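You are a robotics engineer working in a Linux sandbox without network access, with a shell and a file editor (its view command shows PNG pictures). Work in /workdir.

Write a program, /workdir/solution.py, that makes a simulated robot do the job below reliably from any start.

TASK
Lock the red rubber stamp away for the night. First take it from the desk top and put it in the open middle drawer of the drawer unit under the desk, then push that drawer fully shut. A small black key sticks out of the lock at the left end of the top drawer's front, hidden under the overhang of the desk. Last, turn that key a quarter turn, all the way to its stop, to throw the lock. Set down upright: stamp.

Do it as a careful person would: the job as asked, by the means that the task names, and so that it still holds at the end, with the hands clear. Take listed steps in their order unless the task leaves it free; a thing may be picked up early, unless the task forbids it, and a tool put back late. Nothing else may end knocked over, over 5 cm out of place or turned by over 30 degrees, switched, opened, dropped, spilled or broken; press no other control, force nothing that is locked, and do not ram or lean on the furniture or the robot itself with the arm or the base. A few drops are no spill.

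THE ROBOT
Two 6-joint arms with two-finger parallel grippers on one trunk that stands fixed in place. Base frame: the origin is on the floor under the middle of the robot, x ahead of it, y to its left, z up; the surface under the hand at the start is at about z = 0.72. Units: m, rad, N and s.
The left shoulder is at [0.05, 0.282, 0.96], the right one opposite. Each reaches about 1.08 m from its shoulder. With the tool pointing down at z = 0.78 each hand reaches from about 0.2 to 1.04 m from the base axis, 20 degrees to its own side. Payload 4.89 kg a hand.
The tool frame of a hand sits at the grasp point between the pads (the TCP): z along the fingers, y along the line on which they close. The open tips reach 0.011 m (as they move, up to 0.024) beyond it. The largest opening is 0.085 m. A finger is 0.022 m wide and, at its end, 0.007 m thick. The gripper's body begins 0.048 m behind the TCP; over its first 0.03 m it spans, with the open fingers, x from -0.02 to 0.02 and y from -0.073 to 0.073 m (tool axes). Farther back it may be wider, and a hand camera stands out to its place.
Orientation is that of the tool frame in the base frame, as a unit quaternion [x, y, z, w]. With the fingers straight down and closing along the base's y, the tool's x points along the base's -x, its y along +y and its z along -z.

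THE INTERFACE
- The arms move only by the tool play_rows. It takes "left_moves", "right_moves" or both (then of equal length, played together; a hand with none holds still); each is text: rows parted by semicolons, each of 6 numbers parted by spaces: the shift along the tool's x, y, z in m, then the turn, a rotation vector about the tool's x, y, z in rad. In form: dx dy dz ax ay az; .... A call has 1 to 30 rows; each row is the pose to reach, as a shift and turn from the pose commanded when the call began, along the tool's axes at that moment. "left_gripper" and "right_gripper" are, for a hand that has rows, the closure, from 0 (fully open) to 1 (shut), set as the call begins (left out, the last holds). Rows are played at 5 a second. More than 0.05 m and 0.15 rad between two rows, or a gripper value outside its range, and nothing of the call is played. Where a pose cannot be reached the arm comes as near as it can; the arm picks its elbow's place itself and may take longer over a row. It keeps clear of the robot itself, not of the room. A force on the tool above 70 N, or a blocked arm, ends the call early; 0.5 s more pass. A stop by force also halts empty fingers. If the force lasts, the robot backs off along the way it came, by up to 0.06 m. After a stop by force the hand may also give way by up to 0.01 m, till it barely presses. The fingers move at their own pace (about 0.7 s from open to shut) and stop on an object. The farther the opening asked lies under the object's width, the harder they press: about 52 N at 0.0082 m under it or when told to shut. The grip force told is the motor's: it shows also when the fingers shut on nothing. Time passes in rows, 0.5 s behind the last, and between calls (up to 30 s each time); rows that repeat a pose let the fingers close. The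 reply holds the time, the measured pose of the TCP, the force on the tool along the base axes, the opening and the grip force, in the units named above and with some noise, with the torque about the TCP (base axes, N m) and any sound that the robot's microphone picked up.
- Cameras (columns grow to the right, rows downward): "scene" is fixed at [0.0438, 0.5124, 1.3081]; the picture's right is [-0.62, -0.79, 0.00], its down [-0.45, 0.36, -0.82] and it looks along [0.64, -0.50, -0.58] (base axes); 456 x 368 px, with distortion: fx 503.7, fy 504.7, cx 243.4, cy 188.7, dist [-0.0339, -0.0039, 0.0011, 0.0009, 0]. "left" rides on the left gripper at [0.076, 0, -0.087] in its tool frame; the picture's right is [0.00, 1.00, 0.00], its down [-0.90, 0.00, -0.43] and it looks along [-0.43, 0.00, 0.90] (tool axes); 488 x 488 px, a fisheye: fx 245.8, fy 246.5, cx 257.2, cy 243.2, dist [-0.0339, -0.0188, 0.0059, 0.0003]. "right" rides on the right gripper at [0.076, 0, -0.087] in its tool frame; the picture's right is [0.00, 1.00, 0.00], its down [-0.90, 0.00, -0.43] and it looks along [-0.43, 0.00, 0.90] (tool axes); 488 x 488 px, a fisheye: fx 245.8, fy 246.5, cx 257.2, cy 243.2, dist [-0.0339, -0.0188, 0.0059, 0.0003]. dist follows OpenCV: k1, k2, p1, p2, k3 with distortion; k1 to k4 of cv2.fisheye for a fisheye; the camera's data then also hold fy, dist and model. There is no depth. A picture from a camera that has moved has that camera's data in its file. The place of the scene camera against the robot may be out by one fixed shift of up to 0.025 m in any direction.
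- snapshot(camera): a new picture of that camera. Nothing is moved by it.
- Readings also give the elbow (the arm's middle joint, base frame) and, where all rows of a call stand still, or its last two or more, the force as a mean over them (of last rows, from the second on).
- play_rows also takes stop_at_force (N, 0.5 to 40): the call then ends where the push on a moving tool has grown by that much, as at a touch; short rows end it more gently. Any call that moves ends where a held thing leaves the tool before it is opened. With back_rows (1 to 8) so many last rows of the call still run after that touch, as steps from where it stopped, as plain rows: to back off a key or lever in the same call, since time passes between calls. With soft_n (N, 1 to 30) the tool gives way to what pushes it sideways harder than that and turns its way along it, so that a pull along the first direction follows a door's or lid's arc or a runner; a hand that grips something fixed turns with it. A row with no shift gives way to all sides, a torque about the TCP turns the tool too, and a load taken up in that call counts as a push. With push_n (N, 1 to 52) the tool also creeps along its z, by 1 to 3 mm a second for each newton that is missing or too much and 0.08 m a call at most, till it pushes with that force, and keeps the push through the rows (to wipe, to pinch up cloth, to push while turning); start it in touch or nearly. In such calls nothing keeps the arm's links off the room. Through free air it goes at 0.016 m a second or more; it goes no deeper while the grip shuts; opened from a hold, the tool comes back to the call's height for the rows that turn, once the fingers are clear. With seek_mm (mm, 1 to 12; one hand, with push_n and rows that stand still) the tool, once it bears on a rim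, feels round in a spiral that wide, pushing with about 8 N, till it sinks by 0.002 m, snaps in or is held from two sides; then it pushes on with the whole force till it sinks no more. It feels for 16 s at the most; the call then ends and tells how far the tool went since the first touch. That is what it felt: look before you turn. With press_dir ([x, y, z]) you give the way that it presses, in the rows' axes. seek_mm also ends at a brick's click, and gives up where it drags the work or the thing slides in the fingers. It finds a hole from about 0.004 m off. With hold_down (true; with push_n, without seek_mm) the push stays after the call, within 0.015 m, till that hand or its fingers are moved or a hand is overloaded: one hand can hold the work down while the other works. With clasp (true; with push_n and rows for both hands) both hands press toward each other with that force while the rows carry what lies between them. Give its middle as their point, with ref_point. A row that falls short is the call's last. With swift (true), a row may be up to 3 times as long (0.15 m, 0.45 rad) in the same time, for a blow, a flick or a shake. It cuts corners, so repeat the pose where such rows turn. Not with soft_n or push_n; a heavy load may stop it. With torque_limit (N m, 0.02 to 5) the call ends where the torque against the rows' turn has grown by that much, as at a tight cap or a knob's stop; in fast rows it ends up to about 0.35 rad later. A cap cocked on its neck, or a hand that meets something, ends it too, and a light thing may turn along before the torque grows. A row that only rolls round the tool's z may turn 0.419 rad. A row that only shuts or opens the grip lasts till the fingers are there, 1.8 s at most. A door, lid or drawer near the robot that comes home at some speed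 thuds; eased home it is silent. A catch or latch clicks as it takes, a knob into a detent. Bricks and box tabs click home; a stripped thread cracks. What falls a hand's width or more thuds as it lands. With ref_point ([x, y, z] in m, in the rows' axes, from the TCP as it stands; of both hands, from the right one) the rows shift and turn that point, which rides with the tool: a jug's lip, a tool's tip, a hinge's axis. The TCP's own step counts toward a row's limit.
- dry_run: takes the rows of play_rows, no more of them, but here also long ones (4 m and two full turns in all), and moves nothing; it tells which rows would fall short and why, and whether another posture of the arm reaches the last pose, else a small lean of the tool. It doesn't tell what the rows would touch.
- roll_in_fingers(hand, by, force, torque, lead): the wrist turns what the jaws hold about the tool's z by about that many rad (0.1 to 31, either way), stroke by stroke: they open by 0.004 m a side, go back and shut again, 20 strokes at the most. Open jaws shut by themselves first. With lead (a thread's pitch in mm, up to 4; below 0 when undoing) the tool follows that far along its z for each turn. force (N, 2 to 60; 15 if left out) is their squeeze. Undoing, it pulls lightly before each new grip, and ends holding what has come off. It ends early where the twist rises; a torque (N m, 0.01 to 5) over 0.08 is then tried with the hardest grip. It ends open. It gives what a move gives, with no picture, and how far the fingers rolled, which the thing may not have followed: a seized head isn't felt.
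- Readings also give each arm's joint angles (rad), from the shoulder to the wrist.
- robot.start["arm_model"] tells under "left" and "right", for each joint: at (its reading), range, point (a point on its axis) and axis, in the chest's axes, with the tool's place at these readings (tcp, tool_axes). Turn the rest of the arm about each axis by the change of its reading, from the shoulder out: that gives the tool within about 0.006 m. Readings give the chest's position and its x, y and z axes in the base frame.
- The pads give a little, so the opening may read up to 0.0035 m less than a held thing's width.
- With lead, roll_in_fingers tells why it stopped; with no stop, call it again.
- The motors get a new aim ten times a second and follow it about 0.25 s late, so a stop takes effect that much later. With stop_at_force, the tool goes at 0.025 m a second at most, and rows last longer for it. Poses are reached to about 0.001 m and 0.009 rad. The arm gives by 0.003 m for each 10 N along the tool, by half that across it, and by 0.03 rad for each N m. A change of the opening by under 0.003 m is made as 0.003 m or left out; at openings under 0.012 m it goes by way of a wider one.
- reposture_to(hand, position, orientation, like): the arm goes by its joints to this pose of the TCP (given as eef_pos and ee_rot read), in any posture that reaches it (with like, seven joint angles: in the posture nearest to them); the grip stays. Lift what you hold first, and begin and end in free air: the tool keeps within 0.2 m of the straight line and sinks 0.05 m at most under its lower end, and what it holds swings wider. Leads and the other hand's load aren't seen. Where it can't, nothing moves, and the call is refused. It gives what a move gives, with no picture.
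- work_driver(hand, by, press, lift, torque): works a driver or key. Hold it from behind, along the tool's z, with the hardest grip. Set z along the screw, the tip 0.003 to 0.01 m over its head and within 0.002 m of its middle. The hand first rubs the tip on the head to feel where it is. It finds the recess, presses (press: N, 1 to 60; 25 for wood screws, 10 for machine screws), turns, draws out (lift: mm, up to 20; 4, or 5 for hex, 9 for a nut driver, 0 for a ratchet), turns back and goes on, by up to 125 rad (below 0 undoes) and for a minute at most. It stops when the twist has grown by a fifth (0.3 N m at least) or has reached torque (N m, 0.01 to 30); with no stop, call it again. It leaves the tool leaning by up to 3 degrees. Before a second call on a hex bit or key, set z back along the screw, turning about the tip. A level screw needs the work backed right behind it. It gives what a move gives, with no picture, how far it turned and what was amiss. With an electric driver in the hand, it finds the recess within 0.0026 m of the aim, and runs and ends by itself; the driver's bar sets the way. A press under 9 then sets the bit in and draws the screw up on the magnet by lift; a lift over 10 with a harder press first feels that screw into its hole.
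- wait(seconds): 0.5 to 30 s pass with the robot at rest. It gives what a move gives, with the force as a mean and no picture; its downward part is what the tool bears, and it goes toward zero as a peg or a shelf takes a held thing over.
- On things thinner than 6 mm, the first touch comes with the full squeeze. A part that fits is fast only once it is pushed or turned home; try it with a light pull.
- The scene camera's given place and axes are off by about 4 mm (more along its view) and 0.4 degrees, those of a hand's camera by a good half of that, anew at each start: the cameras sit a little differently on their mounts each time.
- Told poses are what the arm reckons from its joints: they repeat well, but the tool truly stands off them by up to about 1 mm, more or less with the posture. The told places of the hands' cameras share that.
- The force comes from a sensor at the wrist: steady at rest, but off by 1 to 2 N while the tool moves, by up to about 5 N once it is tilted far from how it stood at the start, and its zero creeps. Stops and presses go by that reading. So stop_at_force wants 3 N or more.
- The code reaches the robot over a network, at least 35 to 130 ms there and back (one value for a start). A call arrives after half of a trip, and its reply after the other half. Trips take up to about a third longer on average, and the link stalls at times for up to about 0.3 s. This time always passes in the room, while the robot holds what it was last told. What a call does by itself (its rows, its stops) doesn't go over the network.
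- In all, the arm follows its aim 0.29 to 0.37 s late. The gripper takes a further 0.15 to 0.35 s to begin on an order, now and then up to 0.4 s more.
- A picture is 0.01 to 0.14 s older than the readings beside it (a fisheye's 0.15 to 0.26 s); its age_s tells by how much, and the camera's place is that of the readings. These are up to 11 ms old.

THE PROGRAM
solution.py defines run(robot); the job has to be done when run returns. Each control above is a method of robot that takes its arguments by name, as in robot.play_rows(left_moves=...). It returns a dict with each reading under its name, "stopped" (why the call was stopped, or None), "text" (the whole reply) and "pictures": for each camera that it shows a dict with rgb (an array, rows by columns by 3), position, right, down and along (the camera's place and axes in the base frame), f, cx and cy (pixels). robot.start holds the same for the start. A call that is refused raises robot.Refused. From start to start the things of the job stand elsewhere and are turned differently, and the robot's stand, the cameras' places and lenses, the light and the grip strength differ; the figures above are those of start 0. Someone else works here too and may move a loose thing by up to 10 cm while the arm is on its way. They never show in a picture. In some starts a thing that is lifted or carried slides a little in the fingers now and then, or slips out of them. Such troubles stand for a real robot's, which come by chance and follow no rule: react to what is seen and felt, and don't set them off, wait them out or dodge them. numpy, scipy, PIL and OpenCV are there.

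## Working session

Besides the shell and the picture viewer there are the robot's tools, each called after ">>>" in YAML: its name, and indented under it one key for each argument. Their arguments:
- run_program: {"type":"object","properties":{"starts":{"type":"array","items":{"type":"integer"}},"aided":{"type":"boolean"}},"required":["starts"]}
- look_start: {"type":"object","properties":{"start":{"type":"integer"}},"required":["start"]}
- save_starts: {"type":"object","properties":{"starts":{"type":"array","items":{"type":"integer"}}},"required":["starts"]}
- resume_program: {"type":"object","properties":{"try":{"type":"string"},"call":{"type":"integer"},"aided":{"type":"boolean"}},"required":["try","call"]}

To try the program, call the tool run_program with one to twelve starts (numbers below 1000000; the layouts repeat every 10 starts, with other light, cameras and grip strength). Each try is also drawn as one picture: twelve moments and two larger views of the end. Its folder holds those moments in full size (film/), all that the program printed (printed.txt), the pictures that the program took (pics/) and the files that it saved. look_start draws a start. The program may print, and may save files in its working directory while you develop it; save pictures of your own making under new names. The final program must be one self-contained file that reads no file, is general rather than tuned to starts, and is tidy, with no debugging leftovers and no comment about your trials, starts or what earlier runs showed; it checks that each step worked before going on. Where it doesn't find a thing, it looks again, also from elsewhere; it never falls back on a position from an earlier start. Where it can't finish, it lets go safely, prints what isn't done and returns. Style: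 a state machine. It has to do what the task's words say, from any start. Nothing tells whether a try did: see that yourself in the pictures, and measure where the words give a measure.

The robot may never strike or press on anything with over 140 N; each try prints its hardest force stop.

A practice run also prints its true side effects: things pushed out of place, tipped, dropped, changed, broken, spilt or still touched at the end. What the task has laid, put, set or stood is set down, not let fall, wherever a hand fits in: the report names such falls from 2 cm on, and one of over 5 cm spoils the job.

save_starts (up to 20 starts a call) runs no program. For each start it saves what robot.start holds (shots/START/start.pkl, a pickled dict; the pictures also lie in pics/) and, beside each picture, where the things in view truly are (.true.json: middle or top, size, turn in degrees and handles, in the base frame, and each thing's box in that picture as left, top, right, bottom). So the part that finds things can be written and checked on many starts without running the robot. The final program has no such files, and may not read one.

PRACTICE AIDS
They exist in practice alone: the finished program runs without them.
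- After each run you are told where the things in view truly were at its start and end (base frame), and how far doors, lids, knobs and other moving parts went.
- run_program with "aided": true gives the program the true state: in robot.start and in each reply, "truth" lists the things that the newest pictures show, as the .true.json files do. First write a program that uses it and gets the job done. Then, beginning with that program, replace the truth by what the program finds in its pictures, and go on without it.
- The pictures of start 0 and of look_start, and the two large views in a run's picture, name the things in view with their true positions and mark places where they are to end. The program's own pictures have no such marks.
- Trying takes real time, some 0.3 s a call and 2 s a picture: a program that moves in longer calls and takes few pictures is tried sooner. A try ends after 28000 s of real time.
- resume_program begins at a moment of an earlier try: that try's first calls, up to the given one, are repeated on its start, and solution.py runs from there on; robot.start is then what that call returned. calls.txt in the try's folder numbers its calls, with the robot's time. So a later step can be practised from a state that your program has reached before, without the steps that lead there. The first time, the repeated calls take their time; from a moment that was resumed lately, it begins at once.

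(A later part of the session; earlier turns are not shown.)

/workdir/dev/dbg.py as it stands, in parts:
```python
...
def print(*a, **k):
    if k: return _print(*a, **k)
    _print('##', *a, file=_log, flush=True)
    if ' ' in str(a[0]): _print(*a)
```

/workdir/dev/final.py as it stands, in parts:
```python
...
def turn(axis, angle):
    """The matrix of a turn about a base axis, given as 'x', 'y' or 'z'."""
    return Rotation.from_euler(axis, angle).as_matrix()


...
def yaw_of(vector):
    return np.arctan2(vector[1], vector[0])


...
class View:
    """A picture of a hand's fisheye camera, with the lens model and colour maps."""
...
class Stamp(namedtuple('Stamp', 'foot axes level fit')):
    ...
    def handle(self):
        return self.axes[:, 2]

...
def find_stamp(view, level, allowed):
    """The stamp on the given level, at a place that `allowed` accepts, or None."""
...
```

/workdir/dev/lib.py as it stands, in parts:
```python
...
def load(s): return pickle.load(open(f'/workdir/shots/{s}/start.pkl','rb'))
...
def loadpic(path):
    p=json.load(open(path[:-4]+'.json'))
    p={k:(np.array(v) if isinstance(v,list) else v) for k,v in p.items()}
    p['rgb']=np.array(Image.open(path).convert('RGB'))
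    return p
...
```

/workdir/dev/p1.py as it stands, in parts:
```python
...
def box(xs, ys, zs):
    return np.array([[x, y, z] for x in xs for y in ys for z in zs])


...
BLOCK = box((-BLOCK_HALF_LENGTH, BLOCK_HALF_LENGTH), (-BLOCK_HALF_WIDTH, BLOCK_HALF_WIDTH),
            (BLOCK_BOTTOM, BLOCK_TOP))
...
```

```bash
cd /workdir && cat dev/dbg.py dev/ex6.py; ls runs | tail -15; for n in 0 3; do echo == $n; sed -n '/INJECT/,$p' runs/015_start$n/log.txt | sed -e 's/T \[[^]]*\]//; s/array//g' | cut -c1-185 | head -70; done
```

```text
# ---- DEV ONLY
_log = open('log.txt', 'w')
def _L(*a):
    print(*a, file=_log, flush=True)
np.set_printoptions(precision=4, suppress=True, linewidth=200)
_play = Hand.play
def _p(self, rows, **o):
    r = _play(self, rows, **o); p = self.reply
    T = [(t.get('centre'), t.get('yaw'), t.get('tilt')) if t['name'] == 'paid stamp' else t.get('now') for t in p.get('truth', []) if t['name'] in ('paid stamp', 'pedestal key', 'pedestal middle drawer')]
    _L(f"{p['time_s']:6.1f}", self.side[0], self.position, np.degrees(Rotation.from_matrix(tool_axes().T @ self.axes).as_rotvec()).round(1), 'F', self.reading('ft_force'), 'T', self.reading('torque'), 'w', self.reading('gripper_width'), self.reading('finger_force'), p.get('heard', ''), (p['stopped'] or '')[28:75], T or '')
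    return r
Hand.play = _p
def _wrap(name):
    f = globals()[name]
    def g(*a, **k):
        r = f(*a, **k)
        _L('   ', name, (r.origin, round(float(r.yaw), 3)) if isinstance(r, Frame) else (r.foot, 'up' if r.upright else ('LYING', r.pinch, round(float(np.degrees(yaw_of(r.handle))))), round(float(np.degrees(np.arctan2(r.axes[1, 0], r.axes[0, 0])))), round(float(r.fit), 2)) if isinstance(r, Stamp) else np.array(r))
        return r
    globals()[name] = g
for _n in ('find_desk_edge', 'find_drawer', 'find_free_place', 'find_stamp', 'track_stamp', 'find_key', 'overlap'):
    _wrap(_n)
_print = print
def print(*a, **k):
    if k: return _print(*a, **k)
    _print('##', *a, file=_log, flush=True)
    if ' ' in str(a[0]): _print(*a)

# ---- DEV fault injection
_MODES = 'drawer,desk,drawer,desk,low,drawer'.split(',')
def run(robot):
    job = Job(robot); h = job.hand
    seed = int(abs(robot.start['left_eef_pos'][0]) * 1e4) + int(robot.start['pictures']['left']['f'] * 10)
    rng = np.random.default_rng(seed); mode = _MODES[seed % len(_MODES)]
    real = job.carry; done = []; real2 = job.lay_ready; done2 = []
    def carry():
        if done: return real()
        done.append(1); print('INJECT ' + mode)
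        if mode == 'low':
            h.move(np.r_[job.place[:2], h.position[2]]); h.move(job.place + [0.012, 0, .11]); h.grip(OFF_STAMP)
            return job.start_over
        yaw = rng.choice([-1, 1]) * np.pi / 2 + rng.uniform(-.3, .3)
        at = job.desk.at(rng.uniform(.07, .1), .2 if yaw > 0 else .42, DESK_Z + .077)
        if job.carry_through((at, tool_axes(yaw)), (at, tool_axes(yaw, -1.2))):
            job.put_down(); h.head_for(h.position + .11 * UP); h.head_for(h.position, job.down)
        else: done.pop()
        return job.start_over
    def lay_ready():
        if done2 or mode != 'drawer': return real2()
        done2.append(1); print('INJECT lay in drawer')
        end = job.drawer.at(rng.uniform(.10, .14), rng.uniform(.06, .08), DRAWER_FLOOR_Z + .06)
        axes = job.leaning(end, rng.uniform(-1.5, 1.5))
        job.carry_through(*job.way_round_edge(np.r_[end[:2], .57]), (backed_off(end, axes, .53), axes), (end, axes))
        job.put_down(); h.rise_to(.52); h.move(job.desk.at(-.085, 0, .57), job.down)
        return job.start_over
    job.carry = carry; job.lay_ready = lay_ready
    job.face_drawer = lambda: None
    job.run()
013_start108
013_start109
013_start110
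013_start111
014_start0
014_start1
014_start3
014_start4
014_start6
014_start8
015_start0
015_start3
015_start4
015_start6
015_start8
== 0
## INJECT drawer
  30.1 l [0.7122 0.3218 0.799 ] [  0.    0.4 103.1] F [ 0.2 -0.1 -0.1]  w 0.0272 51.3   [([0.713, 0.325, 0.775], -148.0, 0), 0.34, 0.0]
  33.0 l [0.7139 0.3212 0.7967] [-60.7  48.6  88.6] F [0.7 1.6 1.5]  w 0.0272 51.8   [([0.719, 0.344, 0.791], -173.0, 69), 0.34, 0.0]
  37.4 l [0.7141 0.3214 0.7651] [-60.7  48.6  88.6] F [1.3 1.7 2.8]  w 0.0272 51.4  ): the force on the tool changed by as much as  [([0.719, 0.344, 0.76], -173.0, 69), 0.34, 0.0]
  39.5 l [0.7141 0.3214 0.7651] [-60.7  48.6  88.7] F [0.6 1.9 2. ]  w 0.0516 0.1   [([0.738, 0.331, 0.737], 167.0, 90), 0.34, 0.0]
  41.6 l [0.7133 0.3215 0.8747] [-60.7  48.6  88.6] F [0.9 1.5 1.6]  w 0.0516 0.0   [([0.738, 0.331, 0.737], 167.0, 90), 0.34, 0.0]
  46.1 l [0.7134 0.3215 0.8751] [-0.1 -0.3  0.2] F [-0.1 -0.3  0.3]  w 0.0516 0.0   [([0.738, 0.331, 0.737], 167.0, 90), 0.34, 0.0]
## start_over
  47.7 l [0.7133 0.3217 0.8749] [-0.1 -0.3  0.3] F [-0.2  0.1  0.4]  w 0.0516 0.1   [([0.738, 0.331, 0.737], 167.0, 90), 0.34, 0.0]
    find_stamp (([0.751 , 0.3649, 0.7362]), ('LYING', ([0.7353, 0.3122, 0.748 ]), -107), -17, 0.52)
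## hover
  51.4 l [0.7353 0.3124 0.87  ] [ -0.1   0.1 -73.6] F [ 0.  -0.5  0. ]  w 0.0516 0.0   [([0.738, 0.331, 0.737], 167.0, 90), 0.34, 0.0]
    find_stamp (([0.7467, 0.3673, 0.7362]), ('LYING', ([0.7359, 0.3133, 0.748 ]), -101), -11, 0.6)
## reach_down
  54.8 l [0.7361 0.3128 0.8203] [ -0.1   0.1 -73.5] F [-0.1 -0.1  0.4]  w 0.0516 0.1   [([0.738, 0.331, 0.737], 167.0, 90), 0.34, 0.0]
    track_stamp (([0.7469, 0.3682, 0.7362]), ('LYING', ([0.7362, 0.3143, 0.748 ]), -101), -11, 0.65)
  58.7 l [0.736  0.3142 0.7479] [ -0.1   0.1 -73.5] F [-0.2  0.1  0.5]  w 0.0516 0.1   [([0.738, 0.331, 0.737], 167.0, 90), 0.34, 0.0]
    track_stamp (([0.7459, 0.3661, 0.7362]), ('LYING', ([0.7352, 0.3122, 0.748 ]), -101), -11, 0.61)
## take_hold
  60.9 l [0.736  0.3143 0.748 ] [ -0.1   0.1 -73.5] F [-0.1  0.   1.1]  w 0.0276 52.0   [([0.739, 0.331, 0.737], 169.0, 91), 0.34, 0.0]
## lay_ready
## INJECT lay in drawer
  63.3 l [0.7367 0.3145 0.8704] [ -0.1   0.1 -73.5] F [ 0.  -0.1  0.2]  w 0.0276 51.7   [([0.739, 0.331, 0.859], 169.0, 91), 0.34, 0.0]
  69.0 l [ 0.5214 -0.0971  0.9305] [ 0.1  0.2 -0.1] F [ 0.   0.4 -0.1]  w 0.0276 51.9   [([0.538, -0.095, 0.919], 96.0, 90), 0.34, 0.0]
  73.7 l [ 0.5226 -0.0978  0.5698] [0.3 0.  0.3] F [-0.1  0.   0. ]  w 0.0276 51.8   [([0.539, -0.096, 0.559], 95.0, 90), 0.34, 0.0]
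  75.8 l [ 0.5899 -0.0349  0.5309] [-2.2 -7.4 27.2] F [-0.3  0.1  0.3]  w 0.0276 51.2   [([0.607, -0.041, 0.522], 68.0, 97), 0.34, 0.0]
  78.0 l [ 0.6043 -0.0354  0.427 ] [-1.5 -7.6 27.1] F [-0.4  0.3  0.4]  w 0.0276 51.9   [([0.621, -0.042, 0.418], 69.0, 98), 0.34, 0.0]
  82.7 l [ 0.6039 -0.0353  0.3932] [-1.4 -7.6 27.1] F [ 0.5 -0.1  1.7]  w 0.0276 52.2  ): the force on the tool changed by as much as  [([0.621, -0.041, 0.384], 69.0, 98), 0.3395, 0.0]
  84.6 l [ 0.6039 -0.0353  0.3932] [-1.5 -7.6 27.1] F [0.  0.1 1.3]  w 0.0508 0.1   [([0.621, -0.041, 0.383], 69.0, 96), 0.3395, 0.0]
  86.9 l [ 0.5871 -0.036   0.5196] [-1.5 -7.6 27.1] F [-0.1  0.3  0.5]  w 0.0508 0.1   [([0.621, -0.041, 0.383], 69.0, 96), 0.3395, 0.0]
  88.8 l [ 0.5562 -0.0971  0.5703] [-0.3  0.1  0.2] F [-0.5  0.3  0.7]  w 0.0508 0.0   [([0.621, -0.041, 0.383], 69.0, 96), 0.3395, 0.0]
## start_over
  90.3 l [ 0.5563 -0.0971  0.5703] [-0.3  0.1  0.2] F [-0.4  0.6  0.5]  w 0.0508 0.1   [([0.621, -0.041, 0.383], 69.0, 96), 0.3395, 0.0]
    find_stamp (([ 0.6578, -0.0529,  0.3832]), ('LYING', ([ 0.6053, -0.0367,  0.395 ]), 163), -107, 0.55)
## hover
  92.2 l [ 0.5884 -0.0371  0.517 ] [-0.9 -7.7 16.9] F [0.1 0.4 0.8]  w 0.0508 0.1   [([0.621, -0.041, 0.383], 69.0, 96), 0.3395, 0.0]
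    find_stamp (([ 0.6572, -0.0542,  0.3832]), ('LYING', ([ 0.6051, -0.0367,  0.395 ]), 161), -109, 0.68)
## reach_down
  95.5 l [ 0.5951 -0.0365  0.4665] [-0.9 -7.7 16.9] F [-0.2  0.   1.4]  w 0.0508 0.1   [([0.621, -0.041, 0.383], 69.0, 96), 0.3395, 0.0]
    track_stamp None
    find_stamp (([ 0.6511, -0.0527,  0.3832]), ('LYING', ([ 0.5992, -0.0345,  0.395 ]), 161), -109, 0.73)
## hover
  97.4 l [ 0.5883 -0.0361  0.5167] [-1.  -7.7 16.9] F [-0.4  0.7  0.5]  w 0.0508 0.1   [([0.621, -0.041, 0.383], 69.0, 96), 0.3395, 0.0]
  99.0 l [ 0.5848 -0.0345  0.5176] [ 0.2 -6.8 -3.4] F [-0.5  0.5  0.8]  w 0.0508 0.1   [([0.621, -0.041, 0.383], 69.0, 96), 0.3395, 0.0]
    find_stamp (([ 0.6569, -0.0536,  0.3832]), ('LYING', ([ 0.6049, -0.0357,  0.395 ]), 161), -109, 0.67)
## reach_down
 102.5 l [ 0.5969 -0.0363  0.4672] [ 0.2 -6.8 -3.3] F [-0.8  0.5  1.2]  w 0.0508 0.1   [([0.621, -0.041, 0.383], 69.0, 96), 0.3395, 0.0]
    track_stamp (([ 0.6535, -0.0526,  0.3832]), ('LYING', ([ 0.6015, -0.0347,  0.395 ]), 161), -109, 0.68)
 106.5 l [ 0.6011 -0.0347  0.3944] [ 0.2 -6.8 -3.3] F [-0.6 -0.2  1. ]  w 0.0508 0.1   [([0.621, -0.041, 0.383], 69.0, 96), 0.3395, 0.0]
    track_stamp None
    find_stamp (([ 0.6631, -0.0414,  0.367 ]), 'up', 22, 0.58)
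## hover
 109.1 l [ 0.5864 -0.034   0.5175] [ 0.2 -6.8 -3.3] F [-0.3  0.4  0.6]  w 0.0508 0.1   [([0.621, -0.041, 0.383], 69.0, 96), 0.3395, 0.0]
 110.4 l [ 0.6309 -0.0411  0.517 ] [  0.2 -19.1  -0. ] F [-0.7  0.5  1.2]  w 0.0508 0.1   [([0.621, -0.041, 0.383], 69.0, 96), 0.3395, 0.0]
    find_stamp (([ 0.6566, -0.0535,  0.3832]), ('LYING', ([ 0.6048, -0.0352,  0.395 ]), 161), -109, 0.64)
## hover
 112.5 l [ 0.5884 -0.0349  0.5168] [-1.5 -7.6 19.5] F [0.1 0.  0.8]  w 0.0508 0.0   [([0.621, -0.041, 0.383], 69.0, 96), 0.3395, 0.0]
    find_stamp (([ 0.6566, -0.0544,  0.3832]), ('LYING', ([ 0.6039, -0.0386,  0.395 ]), 163), -107, 0.68)
## reach_down
 115.9 l [ 0.5945 -0.0394  0.4665] [-1.5 -7.6 19.5] F [-0.8  0.4  0.7]  w 0.0508 0.2   [([0.621, -0.041, 0.383], 69.0, 96), 0.3395, 0.0]
    track_stamp None
    find_stamp (([ 0.6496, -0.0533,  0.3832]), ('LYING', ([ 0.5994, -0.0309,  0.395 ]), 156), -114, 0.71)
## hover
 117.7 l [ 0.5871 -0.0394  0.517 ] [-1.5 -7.6 19.5] F [-0.5  0.3  1. ]  w 0.0508 0.0   [([0.621, -0.041, 0.383], 69.0, 96), 0.3395, 0.0]
 118.8 l [ 0.5854 -0.031   0.5172] [-1.4 -6.7 24. ] F [-0.2 -0.1  0.6]  w 0.0508 0.0   [([0.621, -0.041, 0.383], 69.0, 96), 0.3395, 0.0]
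    find_stamp (([ 0.6559, -0.055 ,  0.3832]), ('LYING', ([ 0.6037, -0.0378,  0.395 ]), 162), -108, 0.66)
## reach_down
 122.3 l [ 0.5954 -0.0378  0.4676] [-1.4 -6.7 24. ] F [-0.5  0.3  1.3]  w 0.0508 0.1   [([0.621, -0.041, 0.383], 69.0, 96), 0.3395, 0.0]
    track_stamp None
    find_stamp (([ 0.6507, -0.0531,  0.3832]), ('LYING', ([ 0.5998, -0.0321,  0.395 ]), 158), -112, 0.71)
== 3
## INJECT desk
  29.7 l [0.67   0.1001 0.7976] [  0.1  -0.1 -88.5] F [ 0.9  1.  -1. ]  w 0.0273 48.5   [([0.67, 0.099, 0.774], -120.0, 0), 0.34, 0.0]
  32.8 l [0.6701 0.1011 0.797 ] [ 52.6  53.5 -77.2] F [-1.2  3.5 -1.7]  w 0.0 36.1  ): the held thing left the tool; the commanded  [([0.695, 0.101, 0.742], 93.0, 110), 0.34, 0.0]
## start_over
  35.7 l [0.6725 0.2855 0.8702] [ 52.6  53.5 -77.2] F [-1.6  3.5 -2. ]  w 0.0 36.5   [([0.695, 0.101, 0.742], 93.0, 110), 0.34, 0.0]
  37.8 l [0.6725 0.2854 0.8701] [ 52.6  53.5 -77.2] F [-1.7  3.7 -2.4]  w 0.0511 0.1   [([0.695, 0.101, 0.742], 93.0, 110), 0.34, 0.0]
    find_stamp (([0.6958, 0.0685, 0.746 ]), ('LYING', ([0.6944, 0.1235, 0.748 ]), 91), 91, 0.8)
## hover
  44.3 l [0.6948 0.1242 0.8702] [ 0.  -0.1 88.4] F [0.  1.  0.2]  w 0.0511 0.0   [([0.695, 0.101, 0.742], 93.0, 110), 0.34, 0.0]
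    find_stamp (([0.6938, 0.0691, 0.746 ]), ('LYING', ([0.6945, 0.1241, 0.748 ]), 89), 89, 0.72)
## reach_down
  47.8 l [0.6951 0.124  0.8201] [ 0.1 -0.1 88.3] F [0.6 1.  0.1]  w 0.0511 0.0   [([0.695, 0.101, 0.742], 93.0, 110), 0.34, 0.0]
    track_stamp (([0.6938, 0.0695, 0.746 ]), ('LYING', ([0.6945, 0.1245, 0.748 ]), 89), 89, 0.74)
  51.9 l [0.6943 0.1242 0.7474] [ 0.1 -0.1 88.3] F [-0.1  0.3  0.4]  w 0.0511 0.2   [([0.695, 0.101, 0.742], 93.0, 110), 0.34, 0.0]
    track_stamp (([0.6927, 0.0744, 0.746 ]), ('LYING', ([0.6934, 0.1294, 0.748 ]), 89), 89, 0.49)
## take_hold
  54.1 l [0.6943 0.1242 0.7476] [ 0.1 -0.1 88.3] F [0.4 0.6 0.5]  w 0.0277 48.0   [([0.695, 0.101, 0.742], 92.0, 110), 0.34, 0.0]
## lay_ready
  55.5 l [0.6944 0.1243 0.7676] [ 0.1 -0.1 88.3] F [ 0.5  0.7 -0.7]  w 0.0277 48.2   [([0.695, 0.101, 0.761], 92.0, 109), 0.34, 0.0]
  59.4 l [0.6718 0.1651 0.7725] [  -0.2   -0.5 -173.8] F [ 0.3  0.3 -0.2]  w 0.0277 47.4   [([0.65, 0.167, 0.766], -8.0, 109), 0.34, 0.0]
## start_over
  63.1 l [0.672  0.1645 0.7475] [  -0.2   -0.5 -173.8] F [0.5 0.6 1.8]  w 0.0277 47.7  ): the force on the tool changed by as much as  [([0.65, 0.167, 0.742], -8.0, 110), 0.34, 0.0]
  65.1 l [0.672  0.1645 0.7475] [  -0.2   -0.5 -173.8] F [0.3 0.8 0.7]  w 0.0507 0.0   [([0.65, 0.167, 0.742], -7.0, 110), 0.34, 0.0]
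  67.4 l [0.6721 0.1636 0.8706] [  -0.2   -0.5 -173.8] F [ 0.3  0.5 -0.4]  w 0.0507 0.0   [([0.65, 0.167, 0.742], -7.0, 110), 0.34, 0.0]
    find_stamp (([0.6383, 0.174 , 0.746 ]), ('LYING', ([0.5855, 0.1588, 0.748 ]), -164), -164, 0.64)
## hover
  68.7 l [0.6718 0.1622 0.8704] [  -0.3   -0.5 -173.3] F [ 0.2  1.2 -0.7]  w 0.0507 0.1   [([0.65, 0.167, 0.742], -7.0, 110), 0.34, 0.0]
## Giving up: the hand cannot reach its place.  Not done: stand the stamp in the drawer; shut the drawer; turn the key.
  70.2 l [0.6718 0.1622 0.8704] [  -0.3   -0.5 -173.3] F [ 0.1  0.8 -0.7]  w 0.0507 0.1   [([0.65, 0.167, 0.742], -7.0, 110), 0.34, 0.0]
  74.0 l [0.6715 0.161  0.9402] [  -0.3   -0.5 -173.3] F [ 0.1  0.7 -0.4]  w 0.0507 0.0   [([0.65, 0.167, 0.742], -7.0, 110), 0.34, 0.0]
```

```bash
cd /workdir && for n in 6 8; do echo == $n; sed -n '/INJECT/,$p' runs/015_start$n/log.txt | sed -e 's/T \[[^]]*\]//; s/array//g; s/F \[[^]]*\]//' | cut -c1-165 | head -42; done; ls runs/015_start6 runs/015_start6/pics | head -60
```

```text
== 6
## INJECT desk
  28.9 l [0.6198 0.3217 0.7983] [ 0.   0.3 99.6]   w 0.0276 48.0   [([0.62, 0.321, 0.775], 97.0, 0), 0.34, 0.0]
  31.7 l [0.6189 0.3212 0.7972] [-59.5  49.5  86.6]   w 0.0276 47.6   [([0.623, 0.343, 0.788], 120.0, 69), 0.34, 0.0]
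  35.7 l [0.619  0.3216 0.7678] [-59.4  49.5  86.6]   w 0.0276 48.0  ): the force on the tool changed by as much as  [([0.623, 0.343, 0.759], 121.0, 70), 0.34, 0.0]
  37.6 l [0.619  0.3217 0.7679] [-59.4  49.5  86.6]   w 0.0508 0.0   [([0.633, 0.333, 0.745], -97.0, 97), 0.34, 0.0]
  39.7 l [0.6185 0.3213 0.878 ] [-59.4  49.5  86.5]   w 0.0508 0.1   [([0.632, 0.326, 0.742], -96.0, 110), 0.34, 0.0]
  44.0 l [0.6187 0.3214 0.8785] [ 0.1  0.1 -0.3]   w 0.0508 0.1   [([0.632, 0.326, 0.742], -96.0, 110), 0.34, 0.0]
## start_over
  45.5 l [0.6186 0.3214 0.8783] [-0.   0.2 -0.3]   w 0.0508 0.0   [([0.632, 0.326, 0.742], -96.0, 110), 0.34, 0.0]
    find_stamp (([0.6482, 0.3574, 0.7362]), ('LYING', ([0.6278, 0.3064, 0.748 ]), -112), -22, 0.7)
## hover
  48.7 l [0.6284 0.3057 0.8697] [ -0.1   0.2 -68. ]   w 0.0508 0.1   [([0.632, 0.326, 0.742], -96.0, 110), 0.34, 0.0]
    find_stamp (([0.6368, 0.3567, 0.746 ]), ('LYING', ([0.6306, 0.3021, 0.748 ]), -96), -96, 0.74)
## reach_down
  51.9 l [0.6312 0.3027 0.8205] [ -0.1   0.2 -68. ]   w 0.0508 0.0   [([0.632, 0.326, 0.742], -96.0, 110), 0.34, 0.0]
    track_stamp (([0.6366, 0.3577, 0.746 ]), ('LYING', ([0.6304, 0.3031, 0.748 ]), -96), -96, 0.73)
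  55.9 l [0.6309 0.3029 0.7479] [ -0.1   0.2 -68. ]   w 0.0508 0.1   [([0.632, 0.326, 0.742], -96.0, 110), 0.34, 0.0]
    track_stamp None
    find_stamp (([0.6491, 0.3779, 0.72  ]), 'up', 56, 0.64)
## hover
  58.5 l [0.6303 0.3029 0.8695] [ -0.    0.1 -68. ]   w 0.0508 0.2   [([0.632, 0.326, 0.742], -96.0, 110), 0.34, 0.0]
  61.4 l [0.6493 0.3784 0.8704] [ 0.2 -0.1 -0.3]   w 0.0508 0.0   [([0.632, 0.326, 0.742], -96.0, 110), 0.34, 0.0]
    find_stamp (([0.634, 0.363, 0.746]), ('LYING', ([0.6258, 0.3086, 0.748 ]), -99), -99, 0.51)
## hover
  65.0 l [0.6254 0.309  0.8694] [ -0.2  -0.4 -81.2]   w 0.0508 0.1   [([0.632, 0.326, 0.742], -96.0, 110), 0.34, 0.0]
    find_stamp (([0.6359, 0.3569, 0.746 ]), ('LYING', ([0.633, 0.302, 0.748]), -93), -93, 0.72)
## reach_down
  68.5 l [0.6332 0.301  0.8202] [ -0.2  -0.4 -81.2]   w 0.0508 0.0   [([0.632, 0.326, 0.742], -96.0, 110), 0.34, 0.0]
    track_stamp (([0.6361, 0.3577, 0.746 ]), ('LYING', ([0.6332, 0.3027, 0.748 ]), -93), -93, 0.78)
  72.5 l [0.6336 0.3022 0.7481] [ -0.2  -0.4 -81.2]   w 0.0508 0.0   [([0.632, 0.326, 0.742], -96.0, 110), 0.34, 0.0]
    track_stamp None
    find_stamp (([0.6481, 0.3631, 0.7362]), ('LYING', ([0.6229, 0.412 , 0.748 ]), 117), -153, 0.58)
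## hover
  75.1 l [0.6331 0.3017 0.8699] [ -0.2  -0.4 -81.2]   w 0.0508 0.1   [([0.632, 0.326, 0.742], -96.0, 110), 0.34, 0.0]
  80.2 l [0.6224 0.4119 0.8695] [ 0.2  0.2 62.3]   w 0.0508 0.1   [([0.632, 0.326, 0.742], -96.0, 110), 0.34, 0.0]
    find_stamp (([0.6392, 0.3537, 0.746 ]), ('LYING', ([0.6092, 0.3076, 0.748 ]), -123), -123, 0.73)
## hover
  85.0 l [0.6092 0.3078 0.8701] [ -0.   -0.4 -56.6]   w 0.0508 0.1   [([0.632, 0.326, 0.742], -96.0, 110), 0.34, 0.0]
    find_stamp (([0.6382, 0.3562, 0.746 ]), ('LYING', ([0.6276, 0.3022, 0.748 ]), -101), -101, 0.66)
## hover
  87.0 l [0.6273 0.3021 0.8701] [ -0.   0. -79.]   w 0.0508 0.1   [([0.632, 0.326, 0.742], -96.0, 110), 0.34, 0.0]
    find_stamp (([0.6359, 0.357 , 0.746 ]), ('LYING', ([0.6333, 0.3021, 0.748 ]), -93), -93, 0.74)
== 8
## INJECT drawer
  58.5 l [0.6333 0.0035 0.7968] [  -0.    -0.1 -104.7]   w 0.0264 45.9   [([0.632, -0.003, 0.766], 149.0, 9), 0.34, 0.0]
  61.7 l [0.6336 0.0032 0.7973] [ 61.8  47.9 -90.3]   w 0.0264 46.2   [([0.638, -0.027, 0.792], 167.0, 69), 0.34, 0.0]
  66.9 l [0.6311 0.0038 0.7796] [ 62.2  47.3 -90.2]   w 0.0264 46.1  ): the arm was blocked (forearm on something ou [([0.636, -0.026, 0.774], 167.0, 68), 0.34, 0.0]
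  69.1 l [0.631  0.0038 0.7798] [ 62.2  47.3 -90.2]   w 0.0508 0.1   [([0.637, -0.005, 0.737], -160.0, 90), 0.34, 0.0]
  71.3 l [0.6313 0.004  0.8897] [ 62.2  47.3 -90.2]   w 0.0508 0.0   [([0.637, -0.005, 0.737], -160.0, 90), 0.34, 0.0]
  76.0 l [0.6314 0.0044 0.8901] [-0.2  0.  -0.3]   w 0.0508 0.1   [([0.637, -0.005, 0.737], -160.0, 90), 0.34, 0.0]
## start_over
  77.6 l [0.6313 0.0045 0.89  ] [-0.2  0.  -0.5]   w 0.0508 0.1   [([0.637, -0.005, 0.737], -160.0, 90), 0.34, 0.0]
    find_stamp (([ 0.6514, -0.0373,  0.7362]), ('LYING', ([0.6299, 0.0133, 0.748 ]), 113), -157, 0.81)
## hover
  81.0 l [0.6297 0.0123 0.8695] [ 0.1  0.  67.2]   w 0.0508 0.0   [([0.637, -0.005, 0.737], -160.0, 90), 0.34, 0.0]
    find_stamp (([ 0.6502, -0.0395,  0.7362]), ('LYING', ([0.6331, 0.0128, 0.748 ]), 108), -162, 0.87)
## reach_down
  84.4 l [0.6335 0.0135 0.8197] [ 0.1  0.  67.2]   w 0.0508 0.1   [([0.637, -0.005, 0.737], -160.0, 90), 0.34, 0.0]
    track_stamp (([ 0.6502, -0.0397,  0.7362]), ('LYING', ([0.6331, 0.0126, 0.748 ]), 108), -162, 0.82)
  88.6 l [0.6334 0.0122 0.7481] [ 0.1  0.  67.2]   w 0.0508 0.1   [([0.637, -0.005, 0.737], -160.0, 90), 0.34, 0.0]
    track_stamp (([ 0.6499, -0.0379,  0.7362]), ('LYING', ([0.6328, 0.0143, 0.748 ]), 108), -162, 0.85)
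## take_hold
  91.0 l [0.6334 0.0122 0.7482] [ 0.2  0.  67.2]   w 0.0276 46.4   [([0.638, -0.004, 0.737], -162.0, 91), 0.34, 0.0]
## lay_ready
## INJECT lay in drawer
  93.4 l [0.6332 0.0126 0.8702] [ 0.1  0.  67.2]   w 0.0276 46.0   [([0.632, 0.014, 0.831], -166.0, 11), 0.34, 0.0]
  97.6 l [ 0.4177 -0.1963  0.9298] [ 0.2  0.1 -0.1]   w 0.0276 45.9   [([0.416, -0.196, 0.891], -99.0, 11), 0.34, 0.0]
 102.4 l [ 0.4202 -0.1972  0.5701] [-0.2 -0.2 -0.1]   w 0.0248 45.8   [([0.417, -0.197, 0.522], -99.0, 10), 0.34, 0.0]
 105.2 l [ 0.481  -0.1205  0.5297] [-3.3 -5.3 66.9]   w 0.0 35.5  ): the held thing left the tool; the commanded  [([0.438, -0.075, 0.389], -140.0, 109), 0.34, 0.0]
 108.2 l [ 0.4532 -0.1969  0.5695] [-0.1  0.   0. ]   w 0.0 35.6   [([0.439, -0.075, 0.389], -140.0, 110), 0.34, 0.0]
## start_over
 110.6 l [ 0.4533 -0.1968  0.5695] [-0.1  0.   0. ]   w 0.0508 0.1   [([0.439, -0.075, 0.389], -140.0, 110), 0.34, 0.0]
    find_stamp (([ 0.4272, -0.0959,  0.393 ]), ('LYING', ([ 0.418 , -0.0417,  0.395 ]), 100), 100, 0.76)
## hover
## Giving up: the stamp is where the hand does not fit.  Not done: stand the stamp in the drawer; shut the drawer; turn the key.
 112.6 l [ 0.4533 -0.1968  0.5695] [-0.1  0.   0. ]   w 0.0508 0.1   [([0.439, -0.075, 0.389], -140.0, 110), 0.34, 0.0]
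 116.4 l [ 0.4532 -0.1973  0.6398] [-0.1  0.   0. ]   w 0.0508 0.1   [([0.439, -0.075, 0.389], -140.0, 110), 0.34, 0.0]
runs/015_start6:
calls.txt
film
film.png
log.txt
pics
printed.txt
solution.py

runs/015_start6/pics:
000_left.json
000_left.png
000_right.json
000_right.png
000_scene.json
000_scene.png
003_left.json
003_left.png
006_left.json
006_left.png
009_left.json
009_left.png
012_left.json
012_left.png
014_left.json
014_left.png
017_left.json
017_left.png
019_left.json
019_left.png
021_left.json
021_left.png
024_left.json
024_left.png
035_left.json
035_left.png
037_left.json
037_left.png
040_left.json
040_left.png
042_left.json
042_left.png
046_left.json
046_left.png
049_left.json
049_left.png
051_left.json
051_left.png
054_left.json
054_left.png
058_left.json
058_left.png
060_left.json
060_left.png
063_left.json
063_left.png
065_left.json
065_left.png
068_left.json
068_left.png
```

```bash
cd /workdir && cat dev/lib.py dev/mont.py; cat dev/kin.py | head -60
```

```text
import numpy as np, json, pickle, cv2
from PIL import Image
def load(s): return pickle.load(open(f'/workdir/shots/{s}/start.pkl','rb'))
def truth(s):
    T={}
    for c in ['scene','left','right']:
        for t in json.load(open(f'/workdir/shots/{s}/pics/000_{c}.true.json'))['things']: T.setdefault(t['name'],t)
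    return T
def loadpic(path):
    p=json.load(open(path[:-4]+'.json'))
    p={k:(np.array(v) if isinstance(v,list) else v) for k,v in p.items()}
    p['rgb']=np.array(Image.open(path).convert('RGB'))
    return p
def axes(p):
    R=np.array([p['right'],p['down'],p['along']],float).T
    u,_,v=np.linalg.svd(R); return u@v
def project(p,X):
    X=np.asarray(X,float); c=(X-p['position'])@axes(p); d=p['dist']
    if p['model']=='fisheye':
        r=np.hypot(c[...,0],c[...,1]); t=np.arctan2(r,c[...,2]); t2=t*t
        s=t*(1+t2*(d[0]+t2*(d[1]+t2*(d[2]+t2*d[3]))))/np.maximum(r,1e-9)
        x,y=c[...,0]*s,c[...,1]*s
    else:
        a,b=c[...,0]/c[...,2],c[...,1]/c[...,2]; r=a*a+b*b; k=1+r*(d[0]+r*(d[1]+r*d[4]))
        x=a*k+2*d[2]*a*b+d[3]*(r+2*a*a); y=b*k+d[2]*(r+2*b*b)+2*d[3]*a*b
    return np.stack([p['f']*x+p['cx'],p['fy']*y+p['cy']],-1)
def rays(p,uv):
    uv=np.asarray(uv,float); x=(uv[...,0]-p['cx'])/p['f']; y=(uv[...,1]-p['cy'])/p['fy']; d=p['dist']
    if p['model']=='fisheye':
        r=np.hypot(x,y); t=r.copy()
        for _ in range(12):
            t2=t*t; t=r/(1+t2*(d[0]+t2*(d[1]+t2*(d[2]+t2*d[3]))))
        s=np.sin(t)/np.maximum(r,1e-9); c=np.stack([x*s,y*s,np.cos(t)],-1)
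    else:
        a,b=x.copy(),y.copy()
        for _ in range(8):
            r=a*a+b*b; k=1+r*(d[0]+r*(d[1]+r*d[4]))
            a,b=(x-2*d[2]*a*b-d[3]*(r+2*a*a))/k,(y-d[2]*(r+2*b*b)-2*d[3]*a*b)/k
        c=np.stack([a,b,np.ones_like(a)],-1); c/=np.linalg.norm(c,axis=-1,keepdims=True)
    return c@axes(p).T
def hit(p,uv,axis,val):
    r=rays(p,uv); return p['position']+r*((val-p['position'][axis])/r[...,axis])[...,None]
def plane(p,o,u,v,nu,nv):
    X=np.asarray(o,float)+np.arange(nu)[None,:,None]*np.asarray(u,float)+np.arange(nv)[:,None,None]*np.asarray(v,float)
    m=project(p,X).astype(np.float32)
    return cv2.remap(p['rgb'],m[...,0],m[...,1],cv2.INTER_CUBIC)
import sys,glob
from PIL import Image, ImageDraw
def mont(files,cols=4,size=488,out='/workdir/z.png'):
    rows=(len(files)+cols-1)//cols; W=Image.new('RGB',(cols*size,rows*size))
    for i,f in enumerate(files):
        im=Image.open(f).convert('RGB'); s=size/max(im.size); im=im.resize((int(im.width*s),int(im.height*s)),Image.LANCZOS)
        ImageDraw.Draw(im).text((2,2),'/'.join(f.split('/')[-3::2]),fill='yellow'); W.paste(im,((i%cols)*size,(i//cols)*size))
    W.save(out)
if __name__=='__main__': mont(sys.argv[3:],int(sys.argv[1]),int(sys.argv[2]))
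import numpy as np
from scipy.spatial.transform import Rotation as Rot
from lib import load
class Arm:
    def __init__(s,m):
        I=[0,1,3,4,5,6]; s.at=np.array(m['at'])[I]; s.ax=np.array(m['axis'])[I]; s.ax/=np.linalg.norm(s.ax,axis=1)[:,None]
        s.pt=np.array(m['point'])[I]+[0,0,.96]; s.rng=np.array(m['range'])[I]; s.tcp=np.array(m['tcp'])+[0,0,.96]
        s.R0=Rot.from_matrix(np.array(m['tool_axes']).T).as_matrix()
    def fk(s,q):
        R=np.eye(3); t=np.zeros(3); P=[];A=[]
        for i in range(6):
            P.append(R@s.pt[i]+t); A.append(R@s.ax[i])
            r=Rot.from_rotvec(s.ax[i]*(q[i]-s.at[i])).as_matrix()
            t=t+R@(s.pt[i]-r@s.pt[i]); R=R@r
        return R@s.tcp+t,R@s.R0,np.array(P),np.array(A)
    def ik(s,p,R,q):
        q=np.array(q,float)
        for _ in range(60):
            x,Rc,P,A=s.fk(q); e=np.r_[p-x,Rot.from_matrix(R@Rc.T).as_rotvec()]
            if np.linalg.norm(e)<1e-5: break
            J=np.vstack([np.cross(A,x-P).T,A.T]); d=np.linalg.solve(J.T@J+1e-5*np.eye(6),J.T@e)
            q=np.clip(q+d*min(1,0.3/abs(d).max()),s.rng[:,0],s.rng[:,1])
        return q,np.linalg.norm(e)
    def caps(s,q):
        x,R,P,A=s.fk(q); n=(P[3]-P[4]); n/=np.linalg.norm(n)   # from wrist 2 toward the arm's plane
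        xt,yt,zt=R.T; w=(P[5]-x)@zt; W=x-0.242*zt; a=(W-P[4])/np.linalg.norm(W-P[4])
        C={'upper':(P[1],P[2]-n*0.131,0.055),'elbow':(P[2]-n*0.14,P[2]-n*0.02,0.06),'fore':(P[2],P[3],0.04),
           'w1':(P[3]+n*0.025,P[3]-n*0.12,0.042),'w2':(P[4]-a*0.015,P[4]+a*0.11,0.042),'w3':(W-zt*0.02,W+zt*0.1,0.042),
           'body':(x-zt*0.14,x-zt*0.09,0.04),'knuck':(x-zt*0.06-yt*0.053,x-zt*0.06+yt*0.053,0.02),
           'cam':(x+xt*0.04-zt*0.125,x+xt*0.08-zt*0.098,0.02)}
        return C
def tool(pitch,yaw=0,roll=0):
    "pitch: 0 down, 90 ahead; degrees"
    D=np.diag([-1.,1,-1])
    return (Rot.from_euler('z',yaw,degrees=True)*Rot.from_euler('y',-pitch,degrees=True)).as_matrix()@D@Rot.from_euler('z',roll,degrees=True).as_matrix()
def boxes(fx,cy,op):
    "fx: face of unit, cy: middle"
    B={'desk':([fx-.175,cy-.235,.695],[fx+.6,cy+1.6,.72]),'rail':([fx-.133,cy-.22,.67],[fx-.108,cy+1.6,.695]),'unit':([fx,cy-.195,0],[fx+.5,cy+.195,.575]),
       'leg':([fx-.15,cy-.23,0],[fx-.1,cy-.18,.69]),'col':([-.08,-.08,0],[.08,.08,.7]),'chest':([-.1,-.5,.65],[.16,.5,.8])}
    if op>0:
        B['front']=([fx-op,cy-.19,.355],[fx-op+.03,cy+.19,.485]); B['wl']=([fx-op,cy+.16,.355],[fx,cy+.17,.475]); B['wr']=([fx-op,cy-.17,.355],[fx,cy-.16,.475])
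    return B
def clear(C,B,n=3):
    out=[]
    for k,(a,b,r) in C.items():
        X=a+np.linspace(0,1,25)[:,None]*(b-a)
        for j,(lo,hi) in B.items():
            if j=='chest' and k=='upper': continue
            d=np.linalg.norm(np.maximum(np.maximum(np.array(lo)-X,X-np.array(hi)),0),axis=1).min()-r
            out.append((round(float(d),3),k,j))
    return sorted(out)[:n]
st=load(0); L=Arm(st['arm_model']['left']); Rr=Arm(st['arm_model']['right'])
def follow(arm,q,p,R,n=15):
    x,R0,_,_=arm.fk(q); rv=Rot.from_matrix(R@R0.T).as_rotvec(); qs=[]
    for t in np.linspace(0,1,n+1)[1:]:
        q,e=arm.ik(x+(np.array(p)-x)*t,Rot.from_rotvec(rv*t).as_matrix()@R0,q); qs.append((q,e))
    return qs
```

```bash
cd /workdir && cat dev/t14.py | head -60; echo ------; cat dev/t15.py | head -50; head -50 runs/015_start6/calls.txt | cut -c1-100 | tail -20; python3 dev/mont.py 4 400 runs/015_start6/pics/0{35,37,40,42}_left.png runs/015_start0/pics/0{35,37,40,42}_left.png 2>&1 | tail -1; ls runs/015_start0/pics | grep png | tr '\n' ' '
```

```text
from kin import *
from lib import truth
import final as F
def reach(z,lean,ang=0):
    q=L.at.copy(); d=np.array([np.cos(ang),np.sin(ang),0]); A=F.turn('z',ang)@F.turn('y',-np.radians(lean))@F.turn('z',-ang)@F.tool_axes()
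    for r in np.arange(.6,1.1,.005):
        q,e=L.ik(np.array([.05,.282,z])+r*d,A,q)
        if e>1e-3: return round(r-.005,3)
for z in (.93,.87,.82,.797,.777,.748,.52,.42,.395): print(z,[reach(z,l,-.3) for l in (0,10,20,30)],[reach(z,l,0) for l in (0,)])
for s in range(10):
    T=truth(s); c=T['paid stamp']['centre'] if 'paid stamp' in T else None
    print(s,c,c and round(np.hypot(c[0]-.05,c[1]-.282),3))
------
# does tracking wrongly confirm a stamp that has toppled or been nudged?
import glob,re,numpy as np
from lib import loadpic
import final as F
for d,lv in (('../runs/014_start0',.367),('../runs/012_start3',.367),('../runs/012_start8',.367)):
    f=sorted(glob.glob(d+'/pics/*left.png'))[-1 if '012' in d else -2]; v=F.View(loadpic(f)); S=F.find_stamp(v,lv,lambda p:True)
    out=[]
    for name,c in (('block',S.foot+F.BLOCK_MIDDLE*S.handle),('tipped from',S.foot-.017*S.handle)):
        r=[F.track_stamp(v,F.Stamp(np.r_[c[:2],lv],F.turn('z',F.yaw_of(S.handle)+a),lv,1),.008) for a in (0,np.pi/2)]
        out.append((name,[x and round(float(x.fit),2) for x in r]))
    print(f,S.upright,round(S.fit,2),out)
31 51.9 s play_rows
32 51.9 s snapshot
33 55.9 s play_rows
34 55.9 s snapshot
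35 58.5 s play_rows
36 61.4 s play_rows
37 61.5 s snapshot
38 65.0 s play_rows
39 65.1 s snapshot
40 68.5 s play_rows
41 68.5 s snapshot
42 72.5 s play_rows
43 72.5 s snapshot
44 75.1 s play_rows
45 80.2 s play_rows
46 80.2 s snapshot
47 85.0 s play_rows
48 85.0 s snapshot
49 87.0 s play_rows
50 87.1 s snapshot
FileNotFoundError: [Errno 2] No such file or directory: 'runs/015_start0/pics/037_left.png'
000_left.png 000_right.png 000_scene.png 004_left.png 006_left.png 010_left.png 012_left.png 014_left.png 017_left.png 019_left.png 021_left.png 024_left.png 035_left.png 038_left.png 040_left.png 043_left.png 059_left.png 061_left.png 064_left.png 067_left.png 070_left.png 072_left.png 076_left.png 078_left.png 081_left.png 084_left.png 087_left.png 090_left.png 092_left.png 096_left.png 098_left.png 101_left.png 104_left.png 107_left.png 109_left.png 112_left.png 115_left.png 118_left.png 120_left.png 124_left.png 126_left.png 128_left.png 132_left.png 
```

```bash
cd /workdir && cat > dev/t16.py <<'EOF'
# gather pictures with the logged truth of the stamp
import glob,re,pickle,numpy as np
out=[]
for d in sorted(glob.glob('../runs/01[245]_start*')):
    ev=[]
    for l in open(d+'/log.txt'):
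        m=re.match(r'\s*([\d.]+) l .* w ([\d.]+) ([\d.]+).*\(\[([-\d.]+), ([-\d.]+), ([-\d.]+)\], ([-\d.]+), (\d+)\)',l)
        if m: ev.append([float(x) for x in m.groups()])
    if not ev: continue
    ev=np.array(ev)
    import json
    for f in sorted(glob.glob(d+'/pics/*_left.png')):
        j=json.load(open(f[:-4]+'.json'))
        out.append((f,j,ev))
print(len(out)); print({k:v for k,v in out[3][1].items()})
pickle.dump(out,open('/tmp/ev.pkl','wb'))
EOF
cd dev && python3 t16.py; cd ..; grep -c snapshot runs/015_start6/calls.txt; ls runs/015_start6/pics/*left.png | wc -l; python3 dev/mont.py 4 400 runs/015_start6/pics/0{35,37,40,42}_left.png runs/015_start0/pics/0{35,43,61,72}_left.png
```

```text
354
{'position': [0.7065, 0.1033, 1.0173], 'right': [-0.0011, 1.0, -0.0005], 'down': [0.9028, 0.0012, 0.4302], 'along': [0.4302, 0.0001, -0.9028], 'f': 245.8, 'cx': 257.2, 'cy': 243.2, 'fy': 246.5, 'dist': [-0.0339, -0.0188, 0.0059, 0.0003], 'model': 'fisheye', 'age_s': 0.199}
34
35
```

View /workdir/z.png

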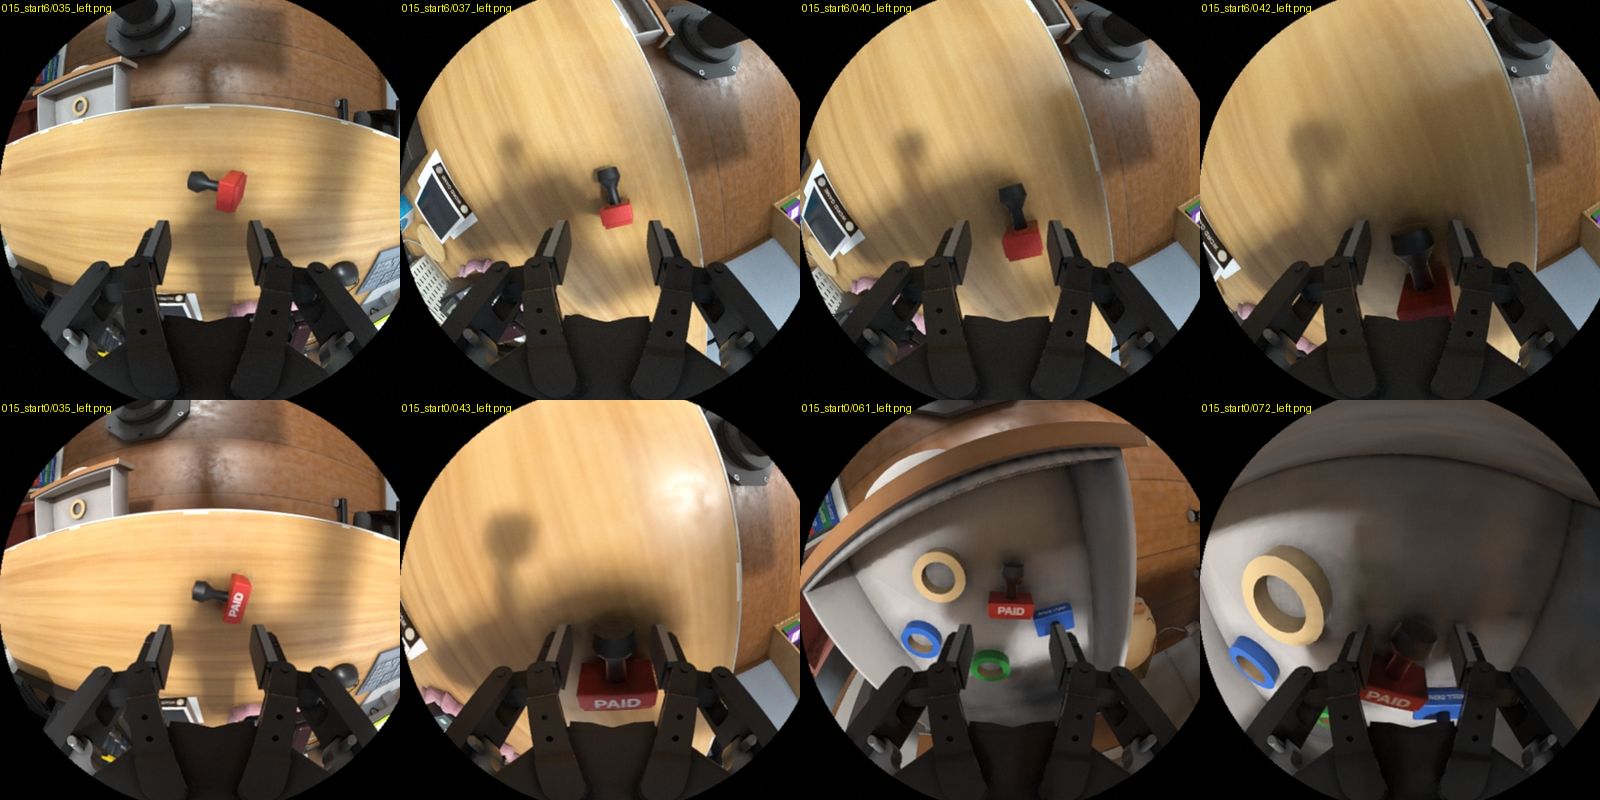

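```bash
cd /workdir/dev && cat > t16.py <<'EOF'
# lying stamps: fit against the logged truth
import glob,re,sys,numpy as np
from multiprocessing import Pool
from lib import loadpic
import final as F
items=[]
for d in sorted(glob.glob('../runs/01[245]_start*')):
    ev=[]
    for l in open(d+'/log.txt'):
        m=re.match(r'\s*([\d.]+) l \[ *([-\d.]+) +([-\d.]+) +([-\d.]+) *\].*\(\[([-\d.]+), ([-\d.]+), ([-\d.]+)\], ([-\d.]+), (\d+)\)',l)
        if m: ev.append([float(x) for x in m.groups()])
    if not ev: continue
    ev=np.array(ev)
    ts=[float(l.split()[1]) for l in open(d+'/calls.txt') if 'snapshot' in l]
    fs=sorted(glob.glob(d+'/pics/*_left.png'))[1:]
    for f,t in zip(fs,ts):
        e=ev[ev[:,0]<=t+.05]
        if len(e) and e[-1,8]>60:
            e=e[-1]; lv=.72 if e[6]>.7 else .367
            if e[6]-lv<.03 and .08<e[3]-lv<.25 and np.hypot(e[1]-e[4],e[2]-e[5])<.2: items.append((f,e,lv))
def one(a):
    f,e,lv=a; v=F.View(loadpic(f)); S=F.find_stamp(v,lv,lambda p:np.hypot(*(p[:2]-e[4:6]))<.08)
    if not S: return (f,None)
    c=S.foot+.034*S.handle; ya=np.degrees(F.yaw_of(S.handle))
    return (f,S.upright,(c-e[4:7])[:2]*1e3,(ya-e[7]+45)%90-45,e[8],np.degrees(np.arccos(S.handle[2])),S.fit,e[3]-lv)
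def ev(show=False):
    with Pool(8) as p: R=p.map(one,items)
    ok=[r for r in R if r[1] is not None and not r[1]]
    err=np.array([np.linalg.norm(r[2]) for r in ok]); ya=np.abs([r[3] for r in ok])
    print(len(R),'none',sum(r[1] is None for r in R),'up',sum(bool(r[1]) for r in R),'err',np.percentile(err,[50,90,100]).round(1),'yaw',np.percentile(ya,[50,90,100]).round(1),'fit',np.percentile([r[6] for r in ok],[0,10,50]).round(2),'wrong side',sum((r[4]>103)!=(r[5]>103) for r in ok))
    if show:
        for r in R:
            if r[1] is None or r[1] or np.linalg.norm(r[2])>6 or abs(r[3])>12: print(r[0][8:],*[np.round(x,2) for x in r[1:] if x is not None])
if __name__=='__main__':
    ev()
    F.RESTING=(np.eye(3),F.turn('x',1.62),F.turn('y',1.92)); ev(True)
EOF
nproc; time python3 t16.py
```

```text
2
82 none 0 up 0 err [ 4.   5.6 44.4] yaw [ 2.5  6.2 30.3] fit [0.51 0.64 0.73] wrong side 25
82 none 0 up 0 err [3.8 5.3 8.9] yaw [ 2.1  5.6 16.9] fit [0.52 0.64 0.84] wrong side 3Traceback (most recent call last):
    return bound(*args, **kwds)
numpy._core._exceptions._UFuncOutputCastingError: Cannot cast ufunc 'multiply' output from dtype('float64') to dtype('bool') with casting rule 'same_kind'

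During handling of the above exception, another exception occurred:

Traceback (most recent call last):
  File "/workdir/dev/t16.py", line 36, in <module>
    F.RESTING=(np.eye(3),F.turn('x',1.62),F.turn('y',1.92)); ev(True)
                                                             ~~^^^^^^
  File "/workdir/dev/t16.py", line 33, in ev
    if r[1] is None or r[1] or np.linalg.norm(r[2])>6 or abs(r[3])>12: print(r[0][8:],*[np.round(x,2) for x in r[1:] if x is not None])
                                                                                        ~~~~~~~~^^^^^
numpy._core._exceptions._UFuncOutputCastingError: Cannot cast ufunc 'multiply' output from dtype('float64') to dtype('bool') with casting rule 'same_kind'

real	0m24.780s
user	0m47.230s
sys	0m0.906s
```

```bash
cd /workdir/dev && sed -i 's/\*\[np.round(x,2) for x in r\[1:\] if x is not None\]/r[1],*[np.round(x,2) for x in r[2:]]/' t16.py && cat > t17.py <<'EOF'
import t16,numpy as np
F=t16.F
F.RESTING=(np.eye(3),F.turn('x',1.62),F.turn('y',1.92)); t16.ev(True)
B=F.BLOCK.copy()
for ins,z in ((.002,.001),(.003,.003)):
    F.BLOCK=np.vstack([B,F.box((-.026+ins,.026-ins),(-.0162+ins,.0162-ins),(z,))]); t16.ev(True)
EOF
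time python3 t17.py
```

```text
82 none 0 up 0 err [3.8 5.3 8.9] yaw [ 2.1  5.6 16.9] fit [0.52 0.64 0.84] wrong side 3
014_start0/pics/038_left.png False [6.41 0.8 ] -0.68 90.0 92.82 0.84 0.1
015_start0/pics/035_left.png False [3.43 3.11] 16.88 90.0 110.01 0.54 0.15
015_start0/pics/059_left.png False [-8.63 -2.08] -4.96 96.0 110.01 0.62 0.2
015_start0/pics/084_left.png False [-5.83 -1.49] 5.92 96.0 92.82 0.67 0.15
015_start8/pics/079_left.png False [2.24 6.2 ] -0.96 110.0 110.01 0.89 0.2
82 none 0 up 0 err [3.  3.7 6.9] yaw [1.  2.2 5. ] fit [0.53 0.7  0.88] wrong side 0
015_start8/pics/079_left.png False [2.44 6.44] -0.28 110.0 110.01 0.89 0.2
82 none 0 up 0 err [3.6 4.7 6.6] yaw [ 1.6  4.  14.1] fit [0.54 0.66 0.86] wrong side 1
014_start0/pics/038_left.png False [6.34 0.28] -0.49 90.0 92.82 0.86 0.1
015_start0/pics/035_left.png False [2.65 1.39] 14.14 90.0 110.01 0.57 0.15
015_start8/pics/079_left.png False [2.26 6.18] -0.88 110.0 110.01 0.89 0.2
real	0m36.060s
user	1m7.982s
sys	0m1.289s
```

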